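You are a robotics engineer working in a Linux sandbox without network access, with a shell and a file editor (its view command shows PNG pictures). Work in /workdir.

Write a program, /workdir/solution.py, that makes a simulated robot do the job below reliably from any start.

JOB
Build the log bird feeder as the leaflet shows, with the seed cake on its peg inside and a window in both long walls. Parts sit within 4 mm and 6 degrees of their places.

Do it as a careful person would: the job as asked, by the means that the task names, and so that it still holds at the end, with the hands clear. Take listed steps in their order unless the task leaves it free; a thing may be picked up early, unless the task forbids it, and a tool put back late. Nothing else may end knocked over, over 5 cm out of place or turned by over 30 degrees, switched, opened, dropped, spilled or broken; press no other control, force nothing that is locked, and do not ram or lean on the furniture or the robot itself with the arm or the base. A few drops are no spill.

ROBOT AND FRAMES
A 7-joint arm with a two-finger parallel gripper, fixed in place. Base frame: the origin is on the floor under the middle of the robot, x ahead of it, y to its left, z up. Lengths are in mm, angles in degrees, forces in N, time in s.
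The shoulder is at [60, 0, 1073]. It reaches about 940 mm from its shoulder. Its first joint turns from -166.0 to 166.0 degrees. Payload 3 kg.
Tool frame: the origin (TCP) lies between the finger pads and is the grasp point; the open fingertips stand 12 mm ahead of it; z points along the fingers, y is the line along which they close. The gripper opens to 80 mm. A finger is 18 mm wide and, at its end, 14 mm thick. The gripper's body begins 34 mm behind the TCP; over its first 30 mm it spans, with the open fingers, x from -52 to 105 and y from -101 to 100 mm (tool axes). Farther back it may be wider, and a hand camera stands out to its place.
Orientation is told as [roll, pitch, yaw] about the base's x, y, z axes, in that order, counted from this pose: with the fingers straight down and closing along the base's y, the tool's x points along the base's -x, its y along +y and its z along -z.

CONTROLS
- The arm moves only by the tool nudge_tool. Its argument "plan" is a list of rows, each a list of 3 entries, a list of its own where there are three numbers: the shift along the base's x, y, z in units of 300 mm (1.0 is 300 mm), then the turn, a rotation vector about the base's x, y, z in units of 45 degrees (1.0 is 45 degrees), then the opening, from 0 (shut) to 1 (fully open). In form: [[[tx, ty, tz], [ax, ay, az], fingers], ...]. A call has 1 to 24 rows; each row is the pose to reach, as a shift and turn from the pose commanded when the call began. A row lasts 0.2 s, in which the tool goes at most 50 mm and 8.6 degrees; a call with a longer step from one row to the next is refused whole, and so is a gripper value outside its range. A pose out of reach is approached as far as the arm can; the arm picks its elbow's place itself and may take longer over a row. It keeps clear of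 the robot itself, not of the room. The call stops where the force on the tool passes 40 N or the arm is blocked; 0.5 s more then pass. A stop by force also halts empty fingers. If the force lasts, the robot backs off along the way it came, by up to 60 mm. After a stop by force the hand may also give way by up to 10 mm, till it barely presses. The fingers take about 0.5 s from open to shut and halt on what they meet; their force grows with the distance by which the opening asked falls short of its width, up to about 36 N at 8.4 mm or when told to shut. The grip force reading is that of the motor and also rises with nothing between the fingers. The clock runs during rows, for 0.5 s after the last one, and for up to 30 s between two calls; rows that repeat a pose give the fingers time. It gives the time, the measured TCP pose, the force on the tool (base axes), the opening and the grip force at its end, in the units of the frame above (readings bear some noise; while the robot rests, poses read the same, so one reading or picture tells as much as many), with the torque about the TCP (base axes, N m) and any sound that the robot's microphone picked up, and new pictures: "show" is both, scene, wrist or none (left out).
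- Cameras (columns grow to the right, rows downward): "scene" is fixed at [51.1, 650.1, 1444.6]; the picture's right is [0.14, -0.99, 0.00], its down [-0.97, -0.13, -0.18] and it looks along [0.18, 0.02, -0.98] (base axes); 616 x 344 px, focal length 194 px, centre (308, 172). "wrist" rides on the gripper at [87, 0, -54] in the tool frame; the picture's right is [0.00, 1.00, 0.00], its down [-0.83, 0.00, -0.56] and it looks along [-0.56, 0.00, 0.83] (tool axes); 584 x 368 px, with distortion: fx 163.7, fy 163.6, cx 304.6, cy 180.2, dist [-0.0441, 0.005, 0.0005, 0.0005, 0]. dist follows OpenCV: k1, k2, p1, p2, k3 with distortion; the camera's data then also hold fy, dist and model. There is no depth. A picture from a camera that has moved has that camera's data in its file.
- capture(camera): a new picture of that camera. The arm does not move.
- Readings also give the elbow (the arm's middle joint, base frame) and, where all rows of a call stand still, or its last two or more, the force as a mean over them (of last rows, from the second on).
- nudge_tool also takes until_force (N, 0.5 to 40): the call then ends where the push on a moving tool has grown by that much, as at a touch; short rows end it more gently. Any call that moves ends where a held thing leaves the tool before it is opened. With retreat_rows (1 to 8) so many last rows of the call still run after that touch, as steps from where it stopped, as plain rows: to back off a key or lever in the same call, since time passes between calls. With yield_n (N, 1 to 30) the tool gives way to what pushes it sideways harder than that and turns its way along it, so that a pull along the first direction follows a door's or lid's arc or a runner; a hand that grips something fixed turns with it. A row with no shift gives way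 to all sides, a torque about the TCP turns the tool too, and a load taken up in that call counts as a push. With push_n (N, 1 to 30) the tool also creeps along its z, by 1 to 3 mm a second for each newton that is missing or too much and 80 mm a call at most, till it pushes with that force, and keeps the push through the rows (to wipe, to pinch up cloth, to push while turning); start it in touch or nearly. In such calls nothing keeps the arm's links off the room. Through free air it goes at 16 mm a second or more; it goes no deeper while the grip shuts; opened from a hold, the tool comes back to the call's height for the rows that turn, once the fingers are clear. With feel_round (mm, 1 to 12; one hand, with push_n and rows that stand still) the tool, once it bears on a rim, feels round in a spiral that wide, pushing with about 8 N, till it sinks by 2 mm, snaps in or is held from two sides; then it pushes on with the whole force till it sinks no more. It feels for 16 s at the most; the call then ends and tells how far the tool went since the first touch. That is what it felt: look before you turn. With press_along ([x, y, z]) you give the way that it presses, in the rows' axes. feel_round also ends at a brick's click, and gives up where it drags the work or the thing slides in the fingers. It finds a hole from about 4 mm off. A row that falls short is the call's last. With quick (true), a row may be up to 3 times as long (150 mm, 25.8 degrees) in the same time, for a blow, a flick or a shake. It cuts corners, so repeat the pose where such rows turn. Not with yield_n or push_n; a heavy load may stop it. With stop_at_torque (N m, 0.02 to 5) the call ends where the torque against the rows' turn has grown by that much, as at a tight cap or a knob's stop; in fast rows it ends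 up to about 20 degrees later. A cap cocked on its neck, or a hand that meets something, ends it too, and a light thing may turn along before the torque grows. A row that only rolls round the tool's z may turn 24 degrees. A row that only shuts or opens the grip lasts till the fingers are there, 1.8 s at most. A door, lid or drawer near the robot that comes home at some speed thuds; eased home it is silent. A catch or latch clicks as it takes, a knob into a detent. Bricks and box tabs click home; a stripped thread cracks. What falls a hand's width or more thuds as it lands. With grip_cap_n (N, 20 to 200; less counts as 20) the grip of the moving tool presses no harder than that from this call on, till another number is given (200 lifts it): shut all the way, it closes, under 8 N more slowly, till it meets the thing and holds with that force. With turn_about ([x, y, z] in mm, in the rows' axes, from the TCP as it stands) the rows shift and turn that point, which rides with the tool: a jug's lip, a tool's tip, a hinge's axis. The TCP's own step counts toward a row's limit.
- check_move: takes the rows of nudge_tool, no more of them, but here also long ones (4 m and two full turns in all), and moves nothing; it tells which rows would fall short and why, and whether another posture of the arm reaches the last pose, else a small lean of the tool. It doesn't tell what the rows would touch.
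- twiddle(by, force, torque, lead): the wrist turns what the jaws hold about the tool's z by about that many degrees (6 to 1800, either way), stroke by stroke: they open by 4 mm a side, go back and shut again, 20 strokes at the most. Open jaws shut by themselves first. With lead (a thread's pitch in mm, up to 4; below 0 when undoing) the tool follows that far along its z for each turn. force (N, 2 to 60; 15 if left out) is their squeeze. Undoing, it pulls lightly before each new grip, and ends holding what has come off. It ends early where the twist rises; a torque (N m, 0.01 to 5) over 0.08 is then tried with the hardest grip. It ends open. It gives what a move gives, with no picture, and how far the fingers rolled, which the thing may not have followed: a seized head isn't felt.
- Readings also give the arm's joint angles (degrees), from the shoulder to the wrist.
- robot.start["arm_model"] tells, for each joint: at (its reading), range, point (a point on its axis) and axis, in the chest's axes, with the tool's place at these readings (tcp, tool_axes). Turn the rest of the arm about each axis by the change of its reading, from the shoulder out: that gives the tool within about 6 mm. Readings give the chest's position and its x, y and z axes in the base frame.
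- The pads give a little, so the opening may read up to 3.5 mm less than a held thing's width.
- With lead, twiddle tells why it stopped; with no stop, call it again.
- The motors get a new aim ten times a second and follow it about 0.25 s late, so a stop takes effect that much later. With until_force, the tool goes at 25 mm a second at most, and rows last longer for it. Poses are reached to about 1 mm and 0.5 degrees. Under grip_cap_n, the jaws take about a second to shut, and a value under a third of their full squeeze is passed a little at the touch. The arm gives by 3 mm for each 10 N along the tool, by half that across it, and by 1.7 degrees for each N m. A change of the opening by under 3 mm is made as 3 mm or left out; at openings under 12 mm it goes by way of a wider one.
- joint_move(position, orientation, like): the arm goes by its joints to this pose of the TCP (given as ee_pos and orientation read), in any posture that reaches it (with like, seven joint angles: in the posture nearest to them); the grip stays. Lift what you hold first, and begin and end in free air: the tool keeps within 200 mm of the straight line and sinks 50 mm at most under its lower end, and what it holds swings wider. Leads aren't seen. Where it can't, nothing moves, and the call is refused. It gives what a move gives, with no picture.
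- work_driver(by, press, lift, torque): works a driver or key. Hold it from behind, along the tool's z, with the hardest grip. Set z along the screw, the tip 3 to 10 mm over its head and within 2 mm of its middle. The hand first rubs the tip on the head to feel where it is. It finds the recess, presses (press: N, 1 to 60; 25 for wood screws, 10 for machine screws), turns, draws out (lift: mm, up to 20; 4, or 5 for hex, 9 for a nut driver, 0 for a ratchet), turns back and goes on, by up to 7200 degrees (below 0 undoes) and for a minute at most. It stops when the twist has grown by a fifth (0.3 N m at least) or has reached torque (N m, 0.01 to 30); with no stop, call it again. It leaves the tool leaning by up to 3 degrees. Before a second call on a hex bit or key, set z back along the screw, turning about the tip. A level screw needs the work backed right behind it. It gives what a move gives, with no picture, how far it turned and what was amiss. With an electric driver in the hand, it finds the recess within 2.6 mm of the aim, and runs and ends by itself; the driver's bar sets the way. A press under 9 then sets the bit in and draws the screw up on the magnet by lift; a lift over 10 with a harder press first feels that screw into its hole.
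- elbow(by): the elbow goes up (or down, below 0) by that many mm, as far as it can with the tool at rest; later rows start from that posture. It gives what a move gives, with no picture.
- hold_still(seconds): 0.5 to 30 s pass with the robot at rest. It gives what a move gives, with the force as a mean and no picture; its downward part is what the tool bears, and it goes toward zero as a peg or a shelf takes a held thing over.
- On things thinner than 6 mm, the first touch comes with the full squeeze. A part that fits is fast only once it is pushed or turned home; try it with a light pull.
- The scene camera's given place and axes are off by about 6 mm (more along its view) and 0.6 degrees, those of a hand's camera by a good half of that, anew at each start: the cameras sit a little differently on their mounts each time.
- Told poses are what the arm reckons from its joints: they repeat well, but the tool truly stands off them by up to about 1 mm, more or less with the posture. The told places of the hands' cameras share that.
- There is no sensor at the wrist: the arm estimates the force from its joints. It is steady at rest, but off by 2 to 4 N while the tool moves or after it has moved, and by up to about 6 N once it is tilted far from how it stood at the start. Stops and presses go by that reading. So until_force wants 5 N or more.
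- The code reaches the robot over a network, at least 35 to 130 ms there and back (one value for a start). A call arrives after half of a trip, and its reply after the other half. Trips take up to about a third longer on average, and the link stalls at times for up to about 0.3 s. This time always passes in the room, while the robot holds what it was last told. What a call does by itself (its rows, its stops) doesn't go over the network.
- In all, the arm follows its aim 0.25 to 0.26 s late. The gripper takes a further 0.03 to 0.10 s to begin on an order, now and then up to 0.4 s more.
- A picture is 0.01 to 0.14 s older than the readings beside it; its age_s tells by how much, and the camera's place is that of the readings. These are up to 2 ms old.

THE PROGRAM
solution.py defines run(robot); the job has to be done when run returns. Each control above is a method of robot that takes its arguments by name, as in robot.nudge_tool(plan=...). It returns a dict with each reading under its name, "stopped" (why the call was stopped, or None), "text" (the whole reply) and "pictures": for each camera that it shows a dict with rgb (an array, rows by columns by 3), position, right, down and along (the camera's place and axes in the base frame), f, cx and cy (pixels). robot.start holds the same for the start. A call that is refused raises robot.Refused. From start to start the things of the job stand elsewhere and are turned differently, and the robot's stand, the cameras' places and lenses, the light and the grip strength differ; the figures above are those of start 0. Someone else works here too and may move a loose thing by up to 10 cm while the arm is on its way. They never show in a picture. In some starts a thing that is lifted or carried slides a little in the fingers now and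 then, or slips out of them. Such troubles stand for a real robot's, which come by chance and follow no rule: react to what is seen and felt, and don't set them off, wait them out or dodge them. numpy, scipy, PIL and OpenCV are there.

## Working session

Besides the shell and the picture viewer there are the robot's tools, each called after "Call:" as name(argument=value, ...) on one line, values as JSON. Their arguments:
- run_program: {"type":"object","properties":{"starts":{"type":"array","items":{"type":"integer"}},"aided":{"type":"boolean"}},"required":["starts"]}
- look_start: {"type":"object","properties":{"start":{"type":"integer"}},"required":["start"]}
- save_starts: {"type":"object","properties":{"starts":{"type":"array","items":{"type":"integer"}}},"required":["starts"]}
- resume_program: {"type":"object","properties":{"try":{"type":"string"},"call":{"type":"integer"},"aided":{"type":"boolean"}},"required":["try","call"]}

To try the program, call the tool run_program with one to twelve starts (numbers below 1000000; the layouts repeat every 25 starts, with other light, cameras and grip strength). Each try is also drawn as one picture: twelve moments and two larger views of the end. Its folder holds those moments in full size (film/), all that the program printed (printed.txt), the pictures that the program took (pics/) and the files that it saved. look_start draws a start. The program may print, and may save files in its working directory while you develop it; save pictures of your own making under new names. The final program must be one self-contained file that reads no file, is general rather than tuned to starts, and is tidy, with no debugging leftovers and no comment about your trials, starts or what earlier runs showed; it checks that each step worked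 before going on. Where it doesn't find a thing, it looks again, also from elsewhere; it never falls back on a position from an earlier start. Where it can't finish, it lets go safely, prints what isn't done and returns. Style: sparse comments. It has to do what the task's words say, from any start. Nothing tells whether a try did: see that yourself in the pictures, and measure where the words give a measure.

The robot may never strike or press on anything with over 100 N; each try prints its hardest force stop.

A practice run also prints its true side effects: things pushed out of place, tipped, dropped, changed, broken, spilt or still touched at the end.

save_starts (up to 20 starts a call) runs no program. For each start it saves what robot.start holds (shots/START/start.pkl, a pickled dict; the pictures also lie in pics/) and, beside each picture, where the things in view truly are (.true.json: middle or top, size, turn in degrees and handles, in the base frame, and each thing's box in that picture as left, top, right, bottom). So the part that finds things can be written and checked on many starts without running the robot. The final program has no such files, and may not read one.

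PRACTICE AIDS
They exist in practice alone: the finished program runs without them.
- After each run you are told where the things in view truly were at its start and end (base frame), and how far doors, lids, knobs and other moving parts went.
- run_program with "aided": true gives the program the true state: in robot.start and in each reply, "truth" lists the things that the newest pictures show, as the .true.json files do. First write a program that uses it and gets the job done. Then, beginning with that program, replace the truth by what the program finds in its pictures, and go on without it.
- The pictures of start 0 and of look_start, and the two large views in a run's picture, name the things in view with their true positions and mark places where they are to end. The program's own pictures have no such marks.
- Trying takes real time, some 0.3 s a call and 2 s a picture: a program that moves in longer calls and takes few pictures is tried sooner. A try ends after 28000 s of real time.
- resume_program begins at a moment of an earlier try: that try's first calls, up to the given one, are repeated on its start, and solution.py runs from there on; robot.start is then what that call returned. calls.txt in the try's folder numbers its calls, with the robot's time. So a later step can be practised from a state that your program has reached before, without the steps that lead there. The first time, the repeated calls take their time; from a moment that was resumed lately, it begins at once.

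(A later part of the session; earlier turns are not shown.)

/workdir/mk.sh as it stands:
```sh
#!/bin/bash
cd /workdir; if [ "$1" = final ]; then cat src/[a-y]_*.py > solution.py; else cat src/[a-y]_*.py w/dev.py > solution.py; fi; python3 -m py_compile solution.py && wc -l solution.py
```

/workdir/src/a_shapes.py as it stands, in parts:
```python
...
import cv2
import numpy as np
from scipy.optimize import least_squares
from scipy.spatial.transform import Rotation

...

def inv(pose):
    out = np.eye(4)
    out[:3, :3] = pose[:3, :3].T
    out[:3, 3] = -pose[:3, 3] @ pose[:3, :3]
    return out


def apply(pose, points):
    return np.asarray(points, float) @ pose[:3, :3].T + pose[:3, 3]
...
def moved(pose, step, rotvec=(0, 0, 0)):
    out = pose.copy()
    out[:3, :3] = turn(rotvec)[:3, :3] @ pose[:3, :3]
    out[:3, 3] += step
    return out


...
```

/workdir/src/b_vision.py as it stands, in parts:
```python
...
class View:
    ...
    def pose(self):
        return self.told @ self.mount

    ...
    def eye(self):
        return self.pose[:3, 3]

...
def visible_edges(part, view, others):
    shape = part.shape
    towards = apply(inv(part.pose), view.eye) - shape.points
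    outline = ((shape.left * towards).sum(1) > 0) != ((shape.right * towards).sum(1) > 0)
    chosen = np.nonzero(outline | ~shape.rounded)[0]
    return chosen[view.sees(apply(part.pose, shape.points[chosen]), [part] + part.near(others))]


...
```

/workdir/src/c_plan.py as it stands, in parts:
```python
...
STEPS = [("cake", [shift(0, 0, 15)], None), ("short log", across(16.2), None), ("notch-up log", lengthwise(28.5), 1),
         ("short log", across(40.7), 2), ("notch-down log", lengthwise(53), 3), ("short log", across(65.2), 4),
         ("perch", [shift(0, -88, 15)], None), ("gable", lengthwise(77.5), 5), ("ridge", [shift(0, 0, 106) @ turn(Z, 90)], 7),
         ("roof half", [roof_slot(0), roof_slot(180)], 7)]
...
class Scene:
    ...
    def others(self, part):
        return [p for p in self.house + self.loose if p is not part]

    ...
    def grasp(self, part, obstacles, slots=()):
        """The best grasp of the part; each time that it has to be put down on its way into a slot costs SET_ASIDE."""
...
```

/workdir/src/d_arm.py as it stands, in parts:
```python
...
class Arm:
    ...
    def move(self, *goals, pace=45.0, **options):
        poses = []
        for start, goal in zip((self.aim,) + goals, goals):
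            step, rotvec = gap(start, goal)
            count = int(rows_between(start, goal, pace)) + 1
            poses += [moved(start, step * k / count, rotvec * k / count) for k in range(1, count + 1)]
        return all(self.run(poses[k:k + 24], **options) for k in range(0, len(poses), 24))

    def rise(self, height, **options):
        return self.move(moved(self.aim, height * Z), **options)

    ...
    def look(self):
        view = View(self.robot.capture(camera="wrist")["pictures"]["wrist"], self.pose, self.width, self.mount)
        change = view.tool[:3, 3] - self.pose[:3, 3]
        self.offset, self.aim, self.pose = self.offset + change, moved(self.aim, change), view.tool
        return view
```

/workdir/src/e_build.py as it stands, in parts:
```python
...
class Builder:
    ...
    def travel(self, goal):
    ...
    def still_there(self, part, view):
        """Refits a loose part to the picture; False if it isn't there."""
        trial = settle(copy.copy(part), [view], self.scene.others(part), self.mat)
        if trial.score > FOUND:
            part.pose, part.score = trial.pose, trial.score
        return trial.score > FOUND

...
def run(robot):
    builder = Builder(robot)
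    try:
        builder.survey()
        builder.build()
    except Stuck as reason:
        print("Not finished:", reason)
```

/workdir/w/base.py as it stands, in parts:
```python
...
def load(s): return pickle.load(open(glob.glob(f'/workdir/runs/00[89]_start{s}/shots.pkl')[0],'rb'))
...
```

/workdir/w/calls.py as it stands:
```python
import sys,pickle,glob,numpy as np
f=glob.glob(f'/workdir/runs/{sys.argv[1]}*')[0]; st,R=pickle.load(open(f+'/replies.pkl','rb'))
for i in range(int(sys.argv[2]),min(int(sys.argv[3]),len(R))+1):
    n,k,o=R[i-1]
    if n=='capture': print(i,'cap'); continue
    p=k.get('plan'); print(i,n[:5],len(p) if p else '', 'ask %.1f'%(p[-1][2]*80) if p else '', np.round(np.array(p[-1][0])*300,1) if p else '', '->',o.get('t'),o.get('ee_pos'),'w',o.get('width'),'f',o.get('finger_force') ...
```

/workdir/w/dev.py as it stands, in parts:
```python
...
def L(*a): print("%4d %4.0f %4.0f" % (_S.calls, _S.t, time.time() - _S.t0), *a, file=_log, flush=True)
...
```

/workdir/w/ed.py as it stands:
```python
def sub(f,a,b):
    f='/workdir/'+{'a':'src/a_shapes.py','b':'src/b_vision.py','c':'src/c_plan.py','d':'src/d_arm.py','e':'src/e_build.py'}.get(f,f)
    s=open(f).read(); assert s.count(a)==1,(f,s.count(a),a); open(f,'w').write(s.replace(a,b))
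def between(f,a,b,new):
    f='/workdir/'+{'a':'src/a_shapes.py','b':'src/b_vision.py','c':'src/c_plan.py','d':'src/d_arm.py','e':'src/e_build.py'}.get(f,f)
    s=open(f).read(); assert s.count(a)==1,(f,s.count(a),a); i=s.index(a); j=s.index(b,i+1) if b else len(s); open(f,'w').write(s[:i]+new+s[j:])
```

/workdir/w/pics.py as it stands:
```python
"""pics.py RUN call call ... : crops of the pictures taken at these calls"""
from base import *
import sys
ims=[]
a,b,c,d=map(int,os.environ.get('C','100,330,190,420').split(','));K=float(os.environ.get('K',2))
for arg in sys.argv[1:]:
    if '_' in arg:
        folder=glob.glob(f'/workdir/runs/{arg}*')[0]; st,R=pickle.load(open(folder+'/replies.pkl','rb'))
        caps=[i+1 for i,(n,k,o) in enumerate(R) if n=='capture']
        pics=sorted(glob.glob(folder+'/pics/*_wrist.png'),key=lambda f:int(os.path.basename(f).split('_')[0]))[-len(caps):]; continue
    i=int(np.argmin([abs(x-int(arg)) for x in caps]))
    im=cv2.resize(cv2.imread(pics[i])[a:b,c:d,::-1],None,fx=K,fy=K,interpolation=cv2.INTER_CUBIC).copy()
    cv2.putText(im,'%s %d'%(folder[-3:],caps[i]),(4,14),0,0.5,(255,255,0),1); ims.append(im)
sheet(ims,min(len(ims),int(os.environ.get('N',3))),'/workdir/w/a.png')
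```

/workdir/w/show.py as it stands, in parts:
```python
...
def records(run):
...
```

View /workdir/w/a.png

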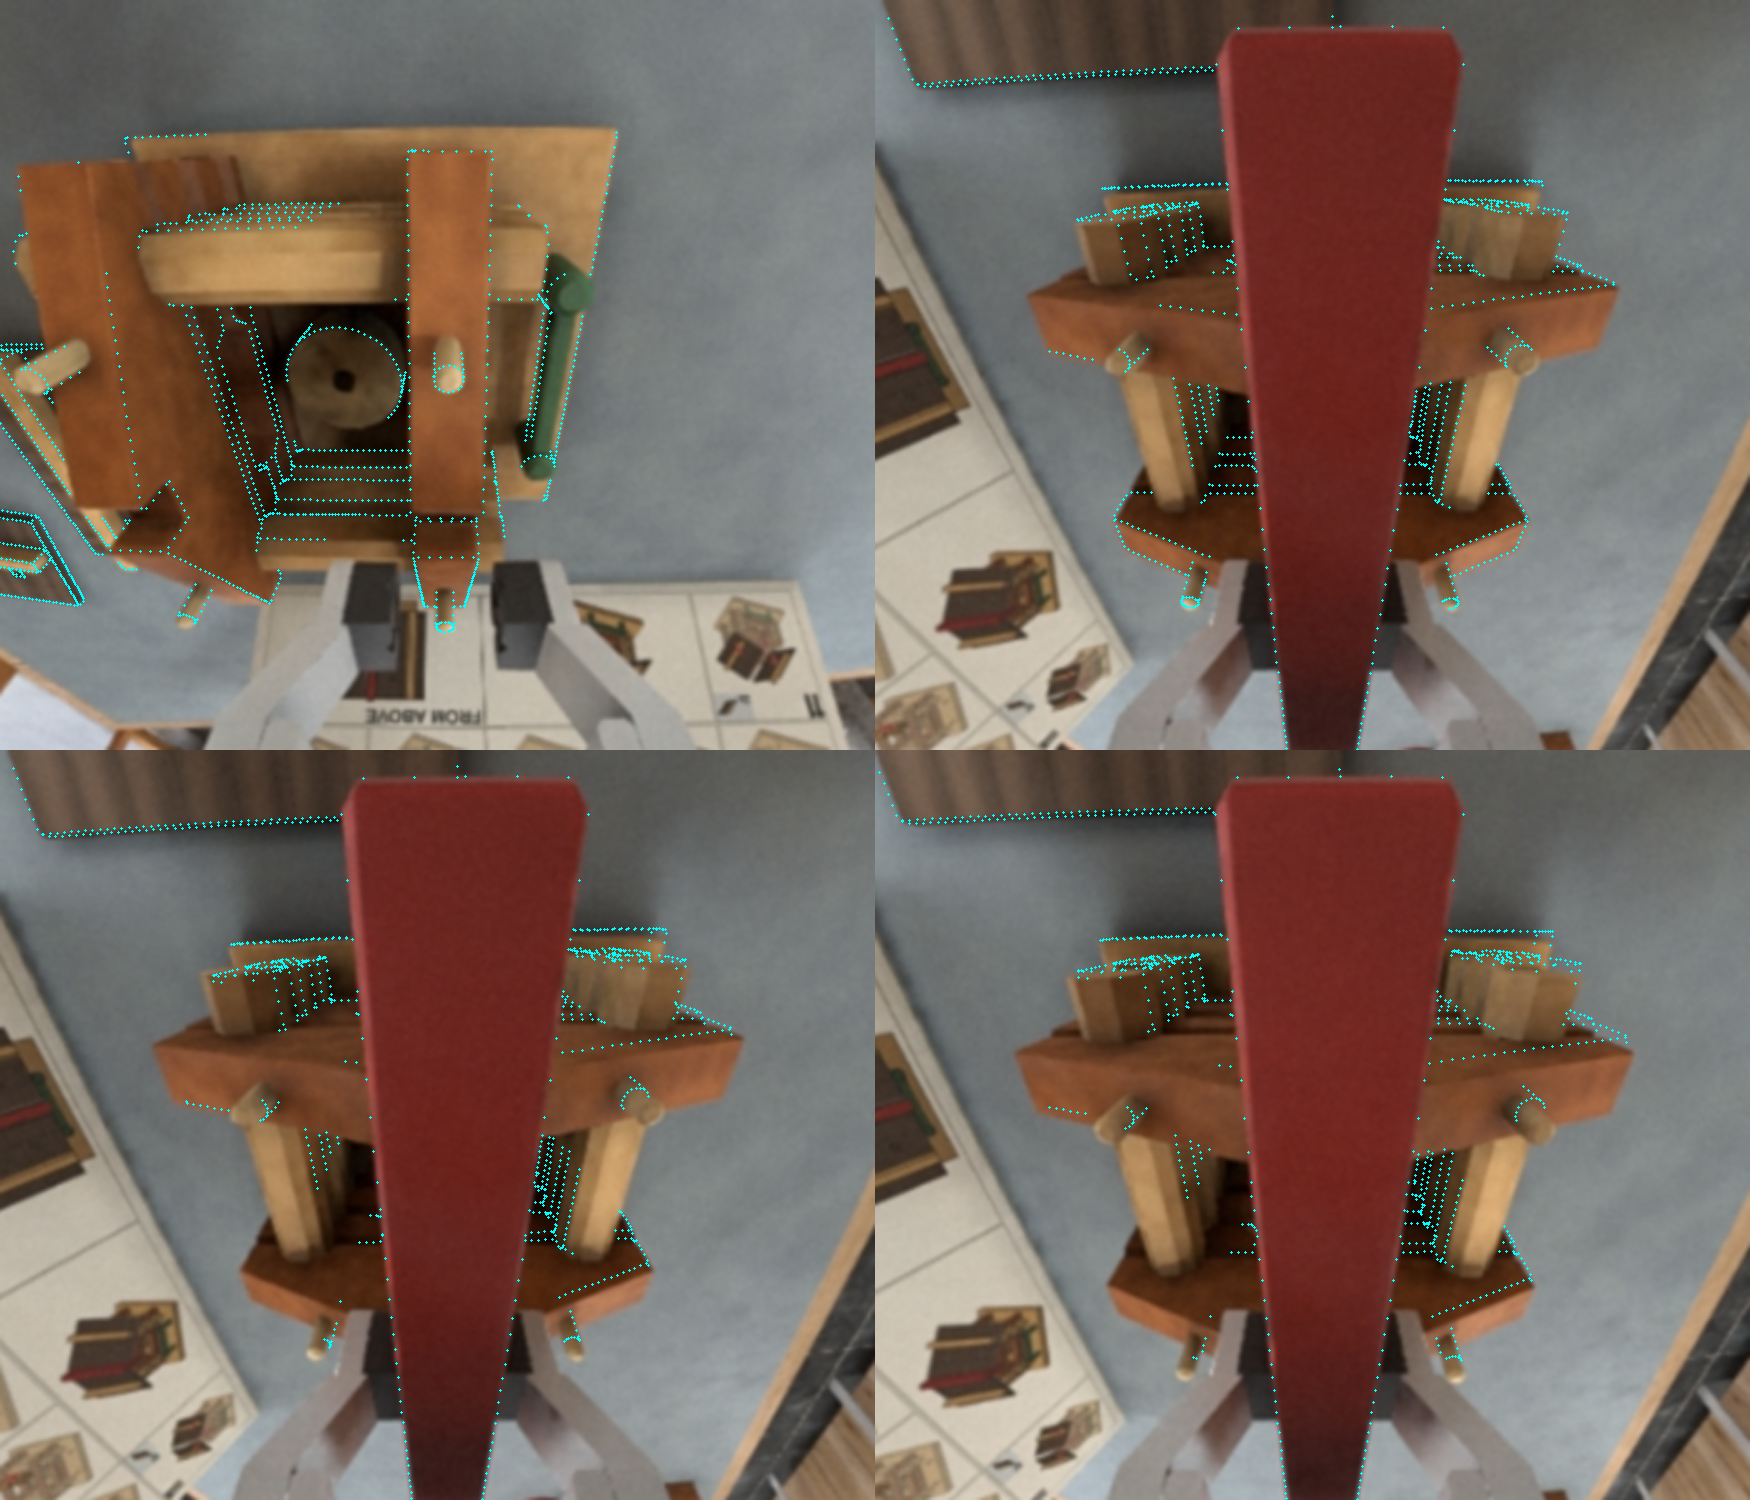

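```bash
cd /workdir/w; cat base.py; python3 - <<'E'
from show import *
rec,get=records('031_start161')
for i in (69,71,72):
    r,v,P=get(i)
    print(i)
    for p,(k,q,w) in zip(P,r['parts']):
        d=inv(P[0].pose)@p.pose
        print('  ',k,w,d[:3,3].round(1),Rotation.from_matrix(d[:3,:3]).as_euler('xyz',degrees=True).round(1),len(visible_edges(p,v,P)), np.abs(d[:3,:3]@d[:3,:3].T-np.eye(3)).max(), np.abs(p.pose[:3,:3]@p.pose[:3,:3].T-np.eye(3)).max())
E
```

```text
import json,time,glob,pickle,os
exec(''.join(open(f).read() for f in sorted(glob.glob('/workdir/src/[a-y]_*.py'))))
np.set_printoptions(precision=2,suppress=True,linewidth=200)
def tool(r): return shift(*r['ee_pos'])@turn(Z,r['orientation'][2])@turn(Y,r['orientation'][1])@turn(X,r['orientation'][0])@turn(Y,180)
def truth(s):
    th={}
    for c in ['scene','wrist']:
        f=f'/workdir/shots/{s}/pics/000_{c}.true.json'
        if os.path.exists(f):
            for t in json.load(open(f))['things']: th[(t['name'],tuple(t['centre']))]=t
    out=[]
    for t in th.values():
        k={'feeder floor':'floor','seed cake':'cake'}.get(t['name'],t['name']);P=shift(*t['centre'][:2],740)@turn(Z,t['yaw'])
        if k=='floor':P=P@shift(0,15,0)
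        if k=='roof half':P=P@turn(Z,-90)
        if k=='window log':k='notch-down log' if t['tilt']>90 else 'notch-up log'
        out.append(Part(k,P))
    return out
def load(s): return pickle.load(open(glob.glob(f'/workdir/runs/00[89]_start{s}/shots.pkl')[0],'rb'))
def sheet(ims,nc,fn):
    ims=list(ims)
    while len(ims)%nc: ims.append(np.zeros_like(ims[0]))
    cv2.imwrite(fn,np.vstack([np.hstack(ims[i:i+nc]) for i in range(0,len(ims),nc)])[:,:,::-1])
def overlay(v,parts,k=2,crop=(0,300,100,510),col=(0,255,255)):
    a,b,c,d=crop;im=cv2.resize((v.image[a:b,c:d]//64).astype(np.uint8),None,fx=k,fy=k,interpolation=cv2.INTER_CUBIC)
    for p in parts:
        for u in v.project(apply(p.pose,p.shape.points[visible_edges(p,v,parts)])):
            cv2.circle(im,(int(round((u[0]-c+.5)*k-.5)),int(round((u[1]-a+.5)*k-.5))),1 if k>2 else 0,col,-1)
    return im
def detected(s):
    D,z,mat,M=pickle.load(open(f'/workdir/w/det{s}.pkl','rb'));P=[]
    for k,p,sc in D:
        if k=='window log':
            k='notch-up log'
            if p[2,2]<0:k='notch-down log';p=p@shift(0,0,24)@turn(X,180)
        q=Part(k,p);q.score=sc;P.append(q)
    out=[]
    for ks,n in [(['floor'],1),(['roof half'],2),(['cake'],1),(['ridge'],1),(['perch'],1),(['notch-up log','notch-down log','gable'],6),(['short log'],6)]:
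        out+=[p for p in P if p.kind in ks][:n]
    return out,z,mat,M
69
   floor house [0. 0. 0.] [0. 0. 0.] 73 0.0718224772167898 0.03658029769690796
   cake house [ 0.2 -0.1 14.5] [  -0.    0. -120.] 54 0.0718224772167898 0.03658029769690785
   short log house [58.2  0.1 15.6] [ -0.   0. -90.] 31 0.07182247721679036 0.036580297696908404
   short log house [-57.5  -0.5  15.6] [ -0.   -0.  -89.9] 56 0.07182247721678925 0.036580297696907405
   notch-up log house [ 0.  44.7 27.5] [  -0.    -0.  -179.9] 71 0.07182247720686896 0.03658029768661042
   notch-up log house [ -0.7 -44.4  27.5] [  -0.    -0.  -179.9] 0 0.07182247712750844 0.036580297604236534
   short log house [57.6  0.8 39.2] [  0.   -0.  -89.8] 30 0.07182247641325457 0.036580296862863126
   short log house [-58.1   0.   39.2] [  0.   0. -90.] 57 0.07182246998496644 0.0365802901904978
   notch-down log house [-0.1 44.9 51.1] [  -0.    -0.  -179.9] 77 0.07182241213036555 0.03658023013920264
   notch-down log house [ -0.3 -44.2  51.1] [  -0.   -0. -180.] 6 0.07182189143882833 0.0365796896774121
   short log house [57.8  0.6 62.8] [ -0.  -0. -90.] 54 0.07181720520182999 0.036574825508417175
   short log house [-58.   -0.   62.8] [ -0.   0. -90.] 59 0.0717750280067525 0.03653104688040587
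   perch house [ -0.6 -88.8  14.5] [  0.   -0.  179.8] 87 0.07182247721678969 0.03658029769690785
   gable house [-0.7 44.6 74.7] [ -0.   -0.  179.9] 155 0.06797122173916192 0.032582813040650915
   gable me [ -0.6 -44.4  74.9] [ -0.   -0.  179.9] 204 0.03658029769824089 2.220446049250313e-16
   ridge loose [137.7 309.9  -1.1] [  0.    0.  -77.4] 0 0.03658029769824189 9.992007221626409e-16
   roof half loose [-76.2 167.1  -1.1] [ 0.   0.  -0.1] 194 0.036580297698241115 2.220446049250313e-16
   roof half loose [-159.4  344.2   -1. ] [  -0.     0.  -101.2] 479 0.03658029769824134 4.440892098500626e-16
71
   floor house [0. 0. 0.] [0. 0. 0.] 79 0.0718224772167898 0.03658029769690796
   cake house [ 0.2 -0.1 14.5] [  -0.    0. -120.] 0 0.0718224772167898 0.03658029769690785
   short log house [58.2  0.1 15.6] [ -0.   0. -90.] 46 0.07182247721679036 0.036580297696908404
   short log house [-57.5  -0.5  15.6] [ -0.   -0.  -89.9] 42 0.07182247721678925 0.036580297696907405
   notch-up log house [ 0.  44.7 27.5] [  -0.    -0.  -179.9] 8 0.07182247720686896 0.03658029768661042
   notch-up log house [ -0.7 -44.4  27.5] [  -0.    -0.  -179.9] 22 0.07182247712750844 0.036580297604236534
   short log house [57.6  0.8 39.2] [  0.   -0.  -89.8] 56 0.07182247641325457 0.036580296862863126
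   short log house [-58.1   0.   39.2] [  0.   0. -90.] 53 0.07182246998496644 0.0365802901904978
   notch-down log house [-0.1 44.9 51.1] [  -0.    -0.  -179.9] 25 0.07182241213036555 0.03658023013920264
   notch-down log house [ -0.3 -44.2  51.1] [  -0.   -0. -180.] 40 0.07182189143882833 0.0365796896774121
   short log house [57.8  0.6 62.8] [ -0.  -0. -90.] 68 0.07181720520182999 0.036574825508417175
   short log house [-58.   -0.   62.8] [ -0.   0. -90.] 68 0.0717750280067525 0.03653104688040587
   perch house [ -0.6 -88.8  14.5] [  0.   -0.  179.8] 0 0.07182247721678969 0.03658029769690785
   gable house [-0.7 44.6 74.7] [ -0.   -0.  179.9] 87 0.06797122173916192 0.032582813040650915
   gable house [ -0.6 -44.4  74.9] [ -0.   -0.  179.9] 150 0.03658029769824089 2.220446049250313e-16
   ridge me [  0.3   0.4 136.4] [ -0.1   0.1 -90.5] 73 0.03658029769824189 9.992007221626409e-16
   roof half loose [-76.2 167.1  -1.1] [ 0.   0.  -0.1] 91 0.036580297698241115 2.220446049250313e-16
   roof half loose [-159.4  344.2   -1. ] [  -0.     0.  -101.2] 0 0.03658029769824134 4.440892098500626e-16
72
   floor house [0. 0. 0.] [ 0.  0. -0.] 77 0.20036252091687878 0.10577548731294872
   cake house [ 0.2 -0.1 13.4] [  -0.    0. -120.] 0 0.20036252091687834 0.10577548731294828
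   short log house [57.8  0.9 14.5] [ -0.   0. -90.] 52 0.20036252091687912 0.10577548731294917
   short log house [-57.1  -1.3  14.5] [ -0.   -0.  -89.9] 40 0.20036252091687834 0.10577548731294828
   notch-up log house [ 0.7 45.8 25.5] [  -0.    -0.  -179.9] 5 0.20036252090833195 0.10577548730339092
   notch-up log house [ -1.3 -45.6  25.5] [  -0.    -0.  -179.9] 9 0.20036252083996142 0.10577548722693308
   short log house [57.2  1.6 36.4] [  0.   -0.  -89.8] 61 0.2003625202246222 0.10577548653880697
   short log house [-57.7  -0.8  36.4] [  0.   0. -90.] 52 0.2003625146865653 0.10577548034566753
   notch-down log house [ 0.6 46.  47.4] [  -0.    -0.  -179.9] 21 0.2003624648440443 0.10577542460740474
   notch-down log house [ -0.9 -45.4  47.4] [  -0.   -0. -180.] 31 0.20036201626124872 0.10577492296291902
   short log house [57.5  1.4 58.3] [ -0.  -0. -90.] 68 0.2003579790047455 0.10577040815064398
   short log house [-57.7  -0.8  58.3] [ -0.   0. -90.] 60 0.2003216427812109 0.10572977381230808
   perch house [ -1.8 -91.   13.4] [  0.   -0.  179.8] 0 0.20036252091687878 0.10577548731294872
   gable house [-0.1 45.7 69.3] [ -0.   -0.  179.9] 74 0.1970446122777344 0.10206511190728951
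   gable house [ -1.2 -45.5  69.5] [ -0.   -0.  179.9] 61 0.1700009070052816 0.07182247721330826
   ridge me [ -0.2   2.1 132.2] [ -0.1   0.1 -91. ] 73 0.10577548731701636 9.992007221626409e-16
   roof half loose [-73.7 171.1  -0.1] [ 0.   0.  -0.6] 91 0.10577548731701569 2.220446049250313e-16
   roof half loose [-153.7  350.6   -0.1] [  -0.     0.  -101.7] 0 0.1057754873170158 4.440892098500626e-16
```

```bash
cd /workdir/w; python3 - <<'E'
from ed import *
sub('a','''def inv(pose):
    out = np.eye(4)
    out[:3, :3] = pose[:3, :3].T
    out[:3, 3] = -pose[:3, 3] @ pose[:3, :3]
    return out


''','')
sub('a','import numpy as np\n','import numpy as np\nfrom numpy.linalg import inv\n')
E
awk '$1>=108' ../runs/031_start155/log.txt | cut -c1-200 | head -70
```

```text
 109  203  402 STOP stopped in row 7: the held thing left the tool; the commanded pose is now the measured one [226.0, 613.5, 823.3] [0.3, 2.2, -1.3] 0.0
 109  203  402   TRAVEL FAILED [530.79  62.57 808.69   0.52   0.2    0.3 ] [635.5   74.94 823.25 -22.54   0.3    0.4 ] [76.2, 35.0, -1.5, 107.5, 2.2, 37.8, 20.8] []
 110  204  403   SEARCH [('notch-up log', 1)] [247.11 642.11 815.49]
 112  205  407    spotted 1 (260, 0.55, (0,)) [('notch-up log', array([213., 683., 749.]), 0.63, array([-0.,  1., -0.]), False)]
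 112  205  407   SEARCHED [('notch-up log', array([213., 683., 749.]), 0.63, array([-0.,  1., -0.]), False)] missing []
 112  205  408 pick notch-up log [101. 823. 752.] c25.8 at [-45.   0.  23.] dir [ 0.    0.14 -0.99] close [ 0.   -0.99 -0.14] open 45
 114  211  417   there True notch-up log 0.74 [ 0.36  0.04 -0.    0.   -0.   -0.09]
 117  216  423   grip 17.3 28.9
 118  217  426   SET ASIDE
 119  217  427   held 0.64 [ 0.15  1.05 -0.67  2.39 -0.04 -0.51] w 17.3
 121  220  436   held 0.61 [-0.12  0.3   0.05  0.66  0.05  0.03] w 17.3
 126  226  448   there True notch-up log 0.68 [-0.58  0.72  0.    0.    0.    0.21]
 126  226  449 pick notch-up log [136. 477. 752.] c3.6 at [-36.   0.  20.] dir [ 0.  0. -1.] close [ 0. -1.  0.] open 40
 128  228  452   there True notch-up log 0.70 [-0.05 -0.14  0.    0.    0.    0.02]
 131  233  457   grip 17.6 28.9
 134  239  474   held 0.67 [-0.   -0.37  0.39 -0.12  0.32 -0.11] w 17.6
 134  239  474   house True [-0.23  0.04 -0.07  0.    0.    0.09]
 134  239  474   slot [ 0.2   0.31  0.   -0.    0.   -0.11]
 135  240  476   insert from [ 0.53 -0.12  8.36 -0.02 -0.28  0.23]
 136  242  481      down [-0.77 -0.4   5.77 -0.02  0.02  0.23] [-2.1, -2.2, 1.2]
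 137  244  487      ring [ 0.21 -0.19  4.27 -0.02  0.02  0.13] [1.4, 0.2, -0.9]
 138  246  491      down [-0.   -0.44 -0.29 -0.02  0.12  0.23] [-0.8, 0.1, 4.9]
 138  246  491   inserted
 142  249  499   house True [ 0.27 -0.13 -0.11  0.    0.    0.03]
 142  249  499   slot [-0.18 -0.36  0.    0.   -0.   -0.09]
 142  249  499   seated 0.69 [-0.04 -0.74  0.    0.   -0.    0.07]
 142  249  501 pick gable [252. 633. 765.] c60.9 at [-18.   0.  41.] dir [ 0.  0. -1.] close [0. 1. 0.] open 32
 144  253  508   there True gable 0.68 [ 0.34 -0.05  0.   -0.   -0.   -0.07]
 144  253  508   there False notch-down log 0.73 [0. 0. 0. 0. 0. 0.]
 144  253  508   GONE [('notch-down log', array([239.54, 671.53, 752.35]))]
 144  253  508   SEARCH [('notch-up log', 1)] [239.54 671.53 752.35]
 146  255  513    spotted 1 (260, 0.55, (0,)) [('notch-down log', array([242., 670., 752.]), 0.78, array([-0.,  0.,  1.]), False)]
 146  255  513   SEARCHED [('notch-down log', array([242., 670., 752.]), 0.78, array([-0.,  0.,  1.]), False)] missing []
 146  255  513   PICK FAILED 80.0
 146  255  514 pick gable [253. 633. 765.] c61.6 at [-18.   0.  44.] dir [ 0.  0. -1.] close [0. 1. 0.] open 32
 148  259  519   there True gable 0.65 [-0.27 -0.1   0.   -0.   -0.   -0.03]
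 151  264  525   grip 17.6 29.0
 152  265  527   SET ASIDE
 153  265  529   held 0.57 [-0.19 -0.38 -0.14 -0.52  0.44 -0.19] w 17.6
 155  269  539   held 0.59 [-0.07  0.28 -0.77  0.03  0.32  0.23] w 17.6
 160  275  551   there True gable 0.64 [ 0.4  -0.71  0.    0.   -0.   -0.15]
 160  275  551 pick notch-down log [242. 670. 752.] c33.8 at [ 0.  0. 23.] dir [-0.17  0.   -0.98] close [0. 1. 0.] open 24
 162  278  556   there True notch-down log 0.78 [-0.2   0.29  0.    0.   -0.    0.06]
 165  283  563   grip 17.3 28.3
 166  284  566   SET ASIDE
 167  284  567   held 0.69 [-0.73  0.31 -0.01  0.3   0.08  0.12] w 17.3
 169  288  576   held 0.71 [-0.17 -0.17 -0.32 -0.16  0.2  -0.06] w 17.3
 174  294  587   there True notch-down log 0.76 [ 0.51 -0.53  0.   -0.   -0.   -0.2 ]
 174  294  587 pick notch-up log [213. 683. 749.] c57.1 at [-72.   8.  12.] dir [ 0. -1. -0.] close [ 0.  0. -1.] open 46
 176  298  593   there True notch-up log 0.63 [ 0.1   0.   -0.4   0.   -0.17  0.  ]
 179  303  599   grip 23.0 28.9
 180  304  602   SET ASIDE
 181  304  604   held 0.27 [-0.64  0.09 -0.02 -0.04 -0.15 -0.62] w 23.0
 181  304  604   SLID notch-up log 0.27 [-0.64  0.09 -0.02 -0.04 -0.15 -0.62]
 181  304  605 END pics 56
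```

```bash
cd /workdir/w; for s in 152 153; do awk '/=== STEP 0/,/=== STEP 1/' ../runs/031_start$s/log.txt | cut -c1-200 | head -14; done
```

```text
  57  105  304 === STEP 0 cake
  57  105  314 pick cake [497. 138. 752.] c3.3 at [ 0.  0. 17.] dir [ 0.  0. -1.] close [0. 1. 0.] open 72
  60  125  333   there True cake 0.52 [ 0.2   0.07 -0.   -0.   -0.   -0.  ]
  65  133  343 STOP stopped in row 3: the held thing left the tool; the commanded pose is now the measured one [497.4, 139.8, 757.6] [0.8, -0.3, 1.2] 47.8
  71  140  358   SEARCH [('cake', 1)] [392.68 398.47 801.22]
  73  142  362    spotted 1 (260, 0.55, (0,)) []
  79  151  375    spotted 4 (260, 0.4, (0, 25, 60, 95)) [('cake', array([496., 138., 752.]), 0.67, array([-0.,  0.,  1.]), False)]
  79  151  375   SEARCHED [('cake', array([496., 138., 752.]), 0.67, array([-0.,  0.,  1.]), False)] missing []
  79  151  376 pick cake [496. 138. 752.] c3.3 at [ 0.  0. 17.] dir [ 0.  0. -1.] close [0. 1. 0.] open 72
  81  154  382   there True cake 0.49 [ 0.71  0.79 -0.   -0.   -0.    0.  ]
  86  162  391 STOP stopped in row 3: the held thing left the tool; the commanded pose is now the measured one [497.1, 139.7, 756.8] [1.0, 1.1, 1.8] 47.3
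  90  166  403   held 0.40 [-0.02  0.11 -0.39 -0.14  0.79 -0.  ] w 47.3
  90  166  403   house True [-0.05 -0.02 -0.01  0.   -0.   -0.01]
  90  166  403   slot [0. 0. 0. 0. 0. 0.]
  59  103  271 === STEP 0 cake
  59  103  276 pick cake [663. -87. 752.] c3.3 at [ 0.  0. 17.] dir [ 0.  0. -1.] close [0. 1. 0.] open 64
  62  120  293   there True cake 0.47 [ 0.75 -0.07 -0.   -0.    0.    0.  ]
  62  120  293   there True ridge 0.76 [ 0.68 -0.16  0.    0.   -0.   -0.02]
  72  134  315   SEARCH [('cake', 1)] [515.16 123.7  801.48]
  74  139  322    spotted 1 (260, 0.55, (0,)) [('cake', array([663., -85., 752.]), 0.56, array([-0.,  0.,  1.]), False)]
  74  139  322   SEARCHED [('cake', array([663., -85., 752.]), 0.56, array([-0.,  0.,  1.]), False)] missing []
  74  139  322 pick cake [663. -85. 752.] c3.3 at [ 0.  0. 17.] dir [ 0.  0. -1.] close [0. 1. 0.] open 72
  76  141  327   there True cake 0.49 [ 0.55 -0.52 -0.   -0.    0.    0.  ]
  85  155  353   held 0.30 [0.06 0.1  0.31 0.02 0.01 0.01] w 45.8
  85  155  353   SLID cake 0.30 [0.06 0.1  0.31 0.02 0.01 0.01]
  85  155  353   house True [-1.09 -0.11  0.33 -0.   -0.   -0.01]
  85  155  353   slot [0. 0. 0. 0. 0. 0.]
  86  156  355   insert from [ 0.15 -0.89 22.88  0.02  0.01  0.33]
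```

```bash
cd /workdir/w; python3 calls.py 031_start152 60 72; python3 calls.py 031_start153 62 73; python3 calls.py 031_start153 76 86; K=1.5 N=4 python3 pics.py 031_start152 68 71 031_start153 69 72
```

```text
60 cap
61 nudge 1 ask 72.0 [  0.3   0.4 -14.7] -> 126.3 [497.4, 140.0, 797.8] w 72.0 f 0.0 [0.9, 0.3, 1.7] 
62 nudge 9 ask 72.0 [  0.   0. -40.] -> 128.7 [497.4, 139.9, 757.1] w 72.0 f 0.1 [1.1, -0.1, 1.2] 
63 nudge 3 ask 56.0 [0. 0. 0.] -> 130.1 [497.4, 139.9, 757.1] w 55.9 f 0.0 [1.0, -0.1, 1.1] 
64 nudge 3 ask 50.7 [0. 0. 0.] -> 131.4 [497.4, 139.9, 757.1] w 51.0 f 0.1 [1.0, -0.2, 1.2] 
65 nudge 3 ask 47.5 [0. 0. 0.] -> 132.6 [497.4, 139.8, 757.6] w 47.8 f 0.2 [0.8, -0.3, 1.2] stopped in row 3: the held thing left the too
66 nudge 2 ask 47.5 [0. 0. 0.] -> 133.6 [497.4, 139.9, 757.6] w 48.1 f 0.2 [0.7, -0.3, 1.3] 
67 nudge 3 ask 47.5 [ 0.  0. 30.] -> 135.2 [497.5, 140.1, 787.6] w 47.3 f 0.1 [2.0, -0.5, -0.8] 
68 cap
69 nudge 10 ask 47.5 [-105.5  260.6   18.9] -> 138.7 [392.8, 399.5, 806.7] w 47.3 f 0.1 [-0.1, -0.9, 0.3] 
70 cap
71 nudge 1 ask 47.5 [ 0.  0. 40.] -> 140.3 [392.1, 400.3, 846.3] w 47.3 f 0.1 [0.9, -0.6, -1.1] 
72 nudge 7 ask 80.0 [ 25.6  29.4 103.9] -> 142.3 [417.0, 429.4, 949.8] w 80.1 f 0.0 [0.6, 0.6, -0.5] 
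62 cap
63 nudge 1 ask 64.0 [ -0.2  -0.8 -15.7] -> 120.8 [665.6, -85.9, 797.6] w 64.0 f 0.0 [-1.5, -1.0, -1.4] 
64 nudge 9 ask 64.0 [  0.   0. -40.] -> 123.2 [665.1, -85.7, 756.9] w 64.0 f 0.1 [0.5, -2.0, -0.4] 
65 nudge 3 ask 56.0 [0. 0. 0.] -> 124.6 [665.1, -85.8, 756.8] w 56.0 f 0.0 [0.5, -2.1, -0.4] 
66 nudge 3 ask 50.7 [0. 0. 0.] -> 126.0 [665.1, -85.8, 756.8] w 51.0 f 0.1 [0.6, -2.1, -0.4] 
67 nudge 3 ask 47.5 [0. 0. 0.] -> 127.2 [665.1, -85.8, 757.1] w 45.8 f 2.2 [0.6, -2.0, 0.4] 
68 nudge 3 ask 47.5 [ 0.  0. 30.] -> 128.4 [664.0, -85.9, 786.7] w 48.7 f 0.0 [-1.2, -1.8, -0.6] 
69 cap
70 nudge 22 ask 47.5 [-149.3  209.9   19.2] -> 133.5 [515.8, 124.2, 806.6] w 48.7 f 0.1 [0.6, -1.0, 0.0] 
71 cap
72 nudge 1 ask 47.5 [ 0.  0. 40.] -> 134.4 [516.0, 123.5, 846.0] w 48.7 f 0.0 [-0.6, -0.4, -0.9] 
73 nudge 18 ask 80.0 [ 38.7  11.1 104.1] -> 138.6 [555.0, 135.4, 950.6] w 79.7 f 0.0 [-1.2, -0.5, -0.1] 
76 cap
77 nudge 1 ask 72.0 [  0.9  -0.8 -15.4] -> 142.4 [665.4, -84.5, 797.4] w 71.8 f 0.1 [-1.2, -0.4, 0.9] 
78 nudge 9 ask 72.0 [  0.   0. -40.] -> 144.8 [665.2, -84.7, 757.0] w 71.8 f 0.0 [0.2, -0.4, 2.6] 
79 nudge 3 ask 56.0 [0. 0. 0.] -> 146.2 [665.3, -84.8, 757.2] w 55.7 f 0.1 [0.8, -0.7, 2.1] 
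80 nudge 3 ask 50.7 [0. 0. 0.] -> 147.6 [665.3, -84.8, 757.2] w 50.8 f 0.1 [0.8, -0.7, 2.1] 
81 nudge 3 ask 47.5 [0. 0. 0.] -> 148.7 [665.3, -84.8, 757.4] w 45.8 f 0.6 [0.8, -0.7, 2.2] 
82 nudge 3 ask 47.5 [ 0.  0. 30.] -> 149.9 [665.4, -84.9, 786.6] w 45.8 f 0.9 [0.1, -1.0, -0.9] 
83 nudge 22 ask 47.5 [-149.1  208.6   18.9] -> 154.9 [515.2, 123.8, 805.9] w 45.8 f 0.4 [-0.3, -1.5, -0.7] 
84 cap
85 cap
86 nudge 2 ask 47.5 [ -0.5  -0.5 -10.9] -> 156.2 [515.7, 123.6, 795.4] w 45.8 f 0.6 [1.8, 0.9, 1.4] 
```

View /workdir/w/a.png

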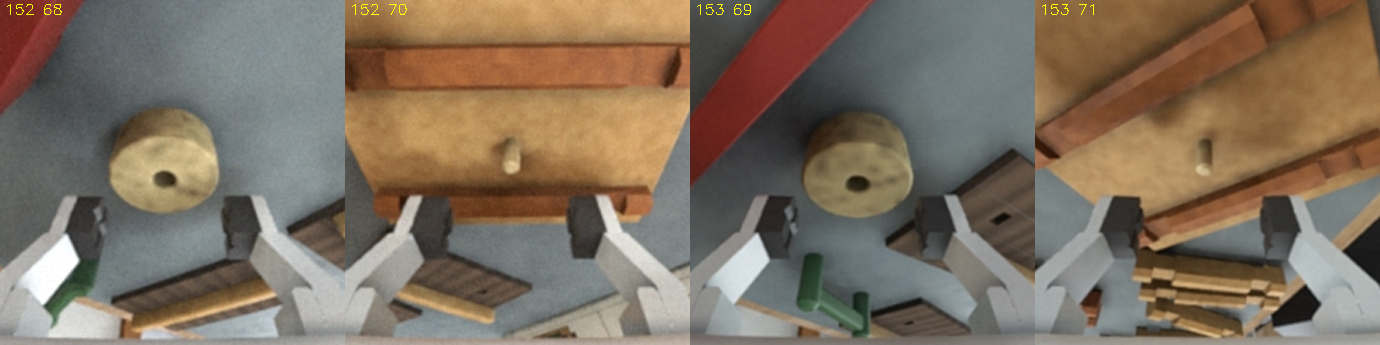

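```bash
cd /workdir/w; cat > cakes.py <<'E'
import sys,pickle,glob
for r in sys.argv[1:]:
  for f in sorted(glob.glob(f'/workdir/runs/{r}*')):
    try: st,R=pickle.load(open(f+'/replies.pkl','rb'))
    except Exception: continue
    line=''
    for n,k,o in R:
        if n!='nudge_tool': continue
        a=k['plan'][-1][2]*80
        if 40<a<51.5 and o['width']>38 and (line or abs(a-50.7)<.05): line+=' %.1f>%.1f/%.1f%s'%(a,o['width'],o['finger_force'],'!' if 'left' in (o.get('stopped') or '') else '')
        elif line: print(f[-3:],line.replace('47.5>','')[:200]); line=''
E
python3 cakes.py 029 030 031; python3 cakes.py 028 | head -70
```

```text
107  50.7>51.0/0.1 46.9/0.9! 46.9/1.3 46.9/1.0 46.9/0.5 46.9/0.6 47.0/2.3 46.9/1.4
129  50.7>51.1/0.0 47.2/2.7! 47.2/2.9 47.2/2.6 47.2/2.9 47.2/3.1 46.8/2.0 46.8/2.1
130  50.7>51.0/0.0 46.9/1.5! 46.9/1.1 46.9/1.1 47.5/2.3 47.1/1.7 46.9/1.2 46.6/0.6
131  50.7>51.1/0.0 46.1/1.3 46.1/1.6 46.1/1.4 46.1/1.4 46.1/0.9 46.1/0.5 46.4/1.5 46.4/1.2 46.4/2.6 46.1/1.2 46.1/1.8 46.1/1.1 46.1/1.8 46.4/2.4 46.4/2.2 46.4/1.1 46.4/2.1 46.4/1.5 46.1/0.7 46.1/1.6 46.4/
134  50.7>51.0/0.1 46.8/1.7! 46.8/1.1 46.8/1.2 46.8/0.8 46.8/1.5 47.0/1.9 46.8/0.7
141  50.7>51.0/0.0 47.5/1.3 47.5/1.4 47.4/1.1 47.4/0.7 47.4/0.7 47.5/1.7 47.5/0.9
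142  50.7>51.0/0.0 46.9/1.6 46.9/1.3 46.9/1.5 46.9/1.0 46.9/2.2 46.9/1.0
143  50.7>51.0/0.0 47.8/0.1! 47.8/1.1 48.0/0.9 48.1/1.6 48.5/2.4 48.0/1.9 47.9/0.7
144  50.7>51.0/0.0 47.7/1.2! 47.7/1.9 47.7/1.4 48.2/2.4 48.2/2.9 47.8/1.4 47.5/1.1!
146  50.7>51.0/0.0 46.8/1.4! 46.6/1.4 46.6/1.7 46.8/1.2 46.8/1.7 46.8/1.5 46.8/1.6
131  50.7>51.1/0.2 46.8/1.1! 46.8/0.9 46.8/0.5 46.8/0.9 46.8/0.6 46.8/1.2 46.8/1.1 46.8/0.6 46.8/1.4 46.8/1.4
134  50.7>51.0/0.1 46.6/1.5 46.6/0.7 46.6/1.0 46.6/1.0 46.6/1.3 46.6/1.0
152  50.7>51.0/0.1 47.8/0.2! 48.1/0.2 47.3/0.1 47.3/0.1 47.3/0.1
152  50.7>51.0/0.1 47.3/1.3! 47.6/1.5 47.6/1.4 47.3/1.0 47.3/0.4 47.3/1.9 47.3/1.2
153  50.7>51.0/0.1 45.8/2.2 48.7/0.0 48.7/0.1 48.7/0.0
153  50.7>50.8/0.1 45.8/0.6 45.8/0.9 45.8/0.4 45.8/0.6 46.0/1.4 45.8/1.3
155  50.7>50.9/0.0 47.7/1.4 48.0/1.5 48.0/2.5 48.0/2.4 47.7/0.8 47.7/1.2!
156  50.7>50.9/0.1 47.0/1.1! 47.0/0.9 47.0/0.7 47.0/1.8 47.0/1.4 47.0/1.5 47.3/1.7
157  50.7>50.9/0.2 46.4/1.5! 46.3/0.8 46.3/1.5 46.3/1.3 46.3/1.5 46.4/1.5 46.3/1.3
159  50.7>51.0/0.1 46.5/1.1 46.6/1.0 46.6/1.0 46.6/0.6 46.7/2.4 46.6/1.3
161  50.7>51.0/0.1 47.2/1.7! 47.3/2.3 47.0/1.3 47.0/0.7 47.0/1.5 47.3/1.8 47.2/1.5
162  50.7>51.0/0.1 46.6/1.2 46.6/0.5 46.6/1.2 46.6/0.4 46.6/1.5 46.6/0.8
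165  50.7>51.1/0.1 46.6/1.5 46.6/1.6 46.6/1.4 46.6/0.5 46.6/0.7 46.2/0.0 46.2/0.7 46.2/0.4
166  50.7>51.0/0.0 46.7/0.8! 46.7/1.1 46.7/0.4 46.7/1.1 46.7/1.0 46.7/1.3 46.9/1.2 46.7/0.8
169  50.7>51.0/0.1 46.8/1.1! 46.6/0.8 46.6/1.0 46.6/1.3 46.6/1.4 46.8/1.3 46.6/1.2
171  50.7>51.0/0.1 46.5/1.2! 46.5/0.7 46.5/1.0 46.5/1.0 46.5/0.7 46.5/1.4 46.5/0.6
```

```bash
cd /workdir/w; ls *.py; cat > exp_c2.py <<'E'
def _build(b):
    arm, scene = b.arm, b.scene
    def ask(o, n=3):
        arm.opening = o; arm.run([arm.aim] * n); return "%.1f>%.1f/%.1f%s" % (o, arm.width, arm.squeeze, "!" if arm.stopped else "")
    L(*[ask(o) for o in (56, 50.7, 47.5, 47.5, 46.8, 46.8, 46.1, 45.4, 45.4, 44.7, 44, 44, 43.3, 50.7, 47.5, 45.8, 45.8, 50.7, 47.5, 46.2, 46.2, 80)])
    part = [p for p in scene.loose if p.kind == "cake"][0]
    g = scene.grasp(part, scene.others(part), STEPS[0][1])
    arm.opening = g.opening
    b.travel(moved(part.pose @ g.tool, 55 * Z))
    for k in range(22):
        b.still_there(part, arm.look())
        goal = part.pose @ g.tool
        arm.move(moved(goal, 20 * Z)); arm.move(goal, pace=5, until_force=10)
        a = (47.0, 46.5)[k % 2]
        out = [ask(o) for o in (56, a + 3.2, a)]
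        if k % 4 > 1: arm.opening = arm.width
        for dz in (4, 4, -4, -4):
            arm.rise(dz, pace=6); out.append("%.1f>%.1f/%.1f" % (arm.opening, arm.width, arm.squeeze))
        L("TRY", *out)
        ask(g.opening); arm.rise(55)
Builder.build = _build
E
cd ..; echo "skip=031 exp=exp_c2.py" > dev.txt; ./mk.sh
```

```text
arm0.py
b2.py
base.py
bench.py
bund.py
c1.py
c2.py
c3.py
c4.py
c5.py
c6.py
c7.py
cakes.py
calls.py
dev.py
ed.py
ev1.py
exp1.py
exp2.py
exp3.py
exp4.py
exp5.py
g1.py
g2.py
g3.py
g4.py
geo.py
h1.py
hooks.py
ins.py
meas.py
mont.py
mos.py
mos2.py
pics.py
q.py
replay.py
sh.py
show.py
stats.py
t1.py
t2.py
t3.py
t4.py
t5.py
t6.py
v1.py
v2.py
v3.py
v4.py
views.py
1702 solution.py
```

Call:
run_program(starts=[152,153])

```text
start 152: the program ran to its end; ended at 302 s after 291 calls; force stops 0; side effects: none; picture: runs/032_start152/film.png
truly, at the start (base frame, mm): 
truly, at the end (base frame, mm): 
real 449 s, 23 pictures

start 153: the program ran to its end; ended at 297 s after 291 calls; force stops 0; side effects: none; picture: runs/032_start153/film.png
truly, at the start (base frame, mm): feeder floor middle [530.0, 122.0, 758.0], turned 90.0 degrees; seed cake middle [664.0, -88.0, 752.0], turned -11.0 degrees; short log middle [215.0, 404.0, 752.0], turned 51.0 degrees; short log middle [215.0, 333.0, 752.0], turned 48.0 degrees; window log middle [381.0, 658.0, 752.0], turned 68.0 degrees; window log middle [413.0, 543.0, 752.0], turned 62.0 degrees; short log middle [129.0, 424.0, 752.0], turned 30.0 degrees; short log middle [282.0, 268.0, 752.0], turned 18.0 degrees; window log middle [404.0, 429.0, 752.0], turned 51.0 degrees; window log middle [434.0, 397.0, 752.0], turned 45.0 degrees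; short log middle [345.0, 215.0, 752.0], turned 48.0 degrees; short log middle [378.0, 195.0, 752.0], turned 45.0 degrees; gable middle [471.0, 384.0, 764.0], turned 43.0 degrees; roof half middle [748.0, 32.0, 750.0], turned -34.0 degrees; gable middle [671.0, 277.0, 764.0], turned -42.0 degrees; roof half middle [945.0, -9.0, 750.0], turned -50.0 degrees
truly, at the end (base frame, mm): feeder floor middle [530.0, 122.0, 758.0], turned 90.0 degrees; seed cake middle [714.0, -134.0, 752.0], turned -6.0 degrees; short log middle [215.0, 404.0, 752.0], turned 51.0 degrees; short log middle [215.0, 333.0, 752.0], turned 48.0 degrees; window log middle [381.0, 658.0, 752.0], turned 68.0 degrees; window log middle [413.0, 543.0, 752.0], turned 62.0 degrees; short log middle [129.0, 424.0, 752.0], turned 30.0 degrees; short log middle [282.0, 268.0, 752.0], turned 18.0 degrees; window log middle [404.0, 429.0, 752.0], turned 51.0 degrees; window log middle [434.0, 397.0, 752.0], turned 45.0 degrees; short log middle [345.0, 215.0, 752.0], turned 48.0 degrees; short log middle [378.0, 195.0, 752.0], turned 45.0 degrees; gable middle [471.0, 384.0, 764.0], turned 43.0 degrees; roof half middle [748.0, 32.0, 750.0], turned -34.0 degrees; gable middle [671.0, 277.0, 764.0], turned -42.0 degrees; roof half middle [945.0, -9.0, 750.0], turned -50.0 degrees
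real 337 s, 23 pictures
```

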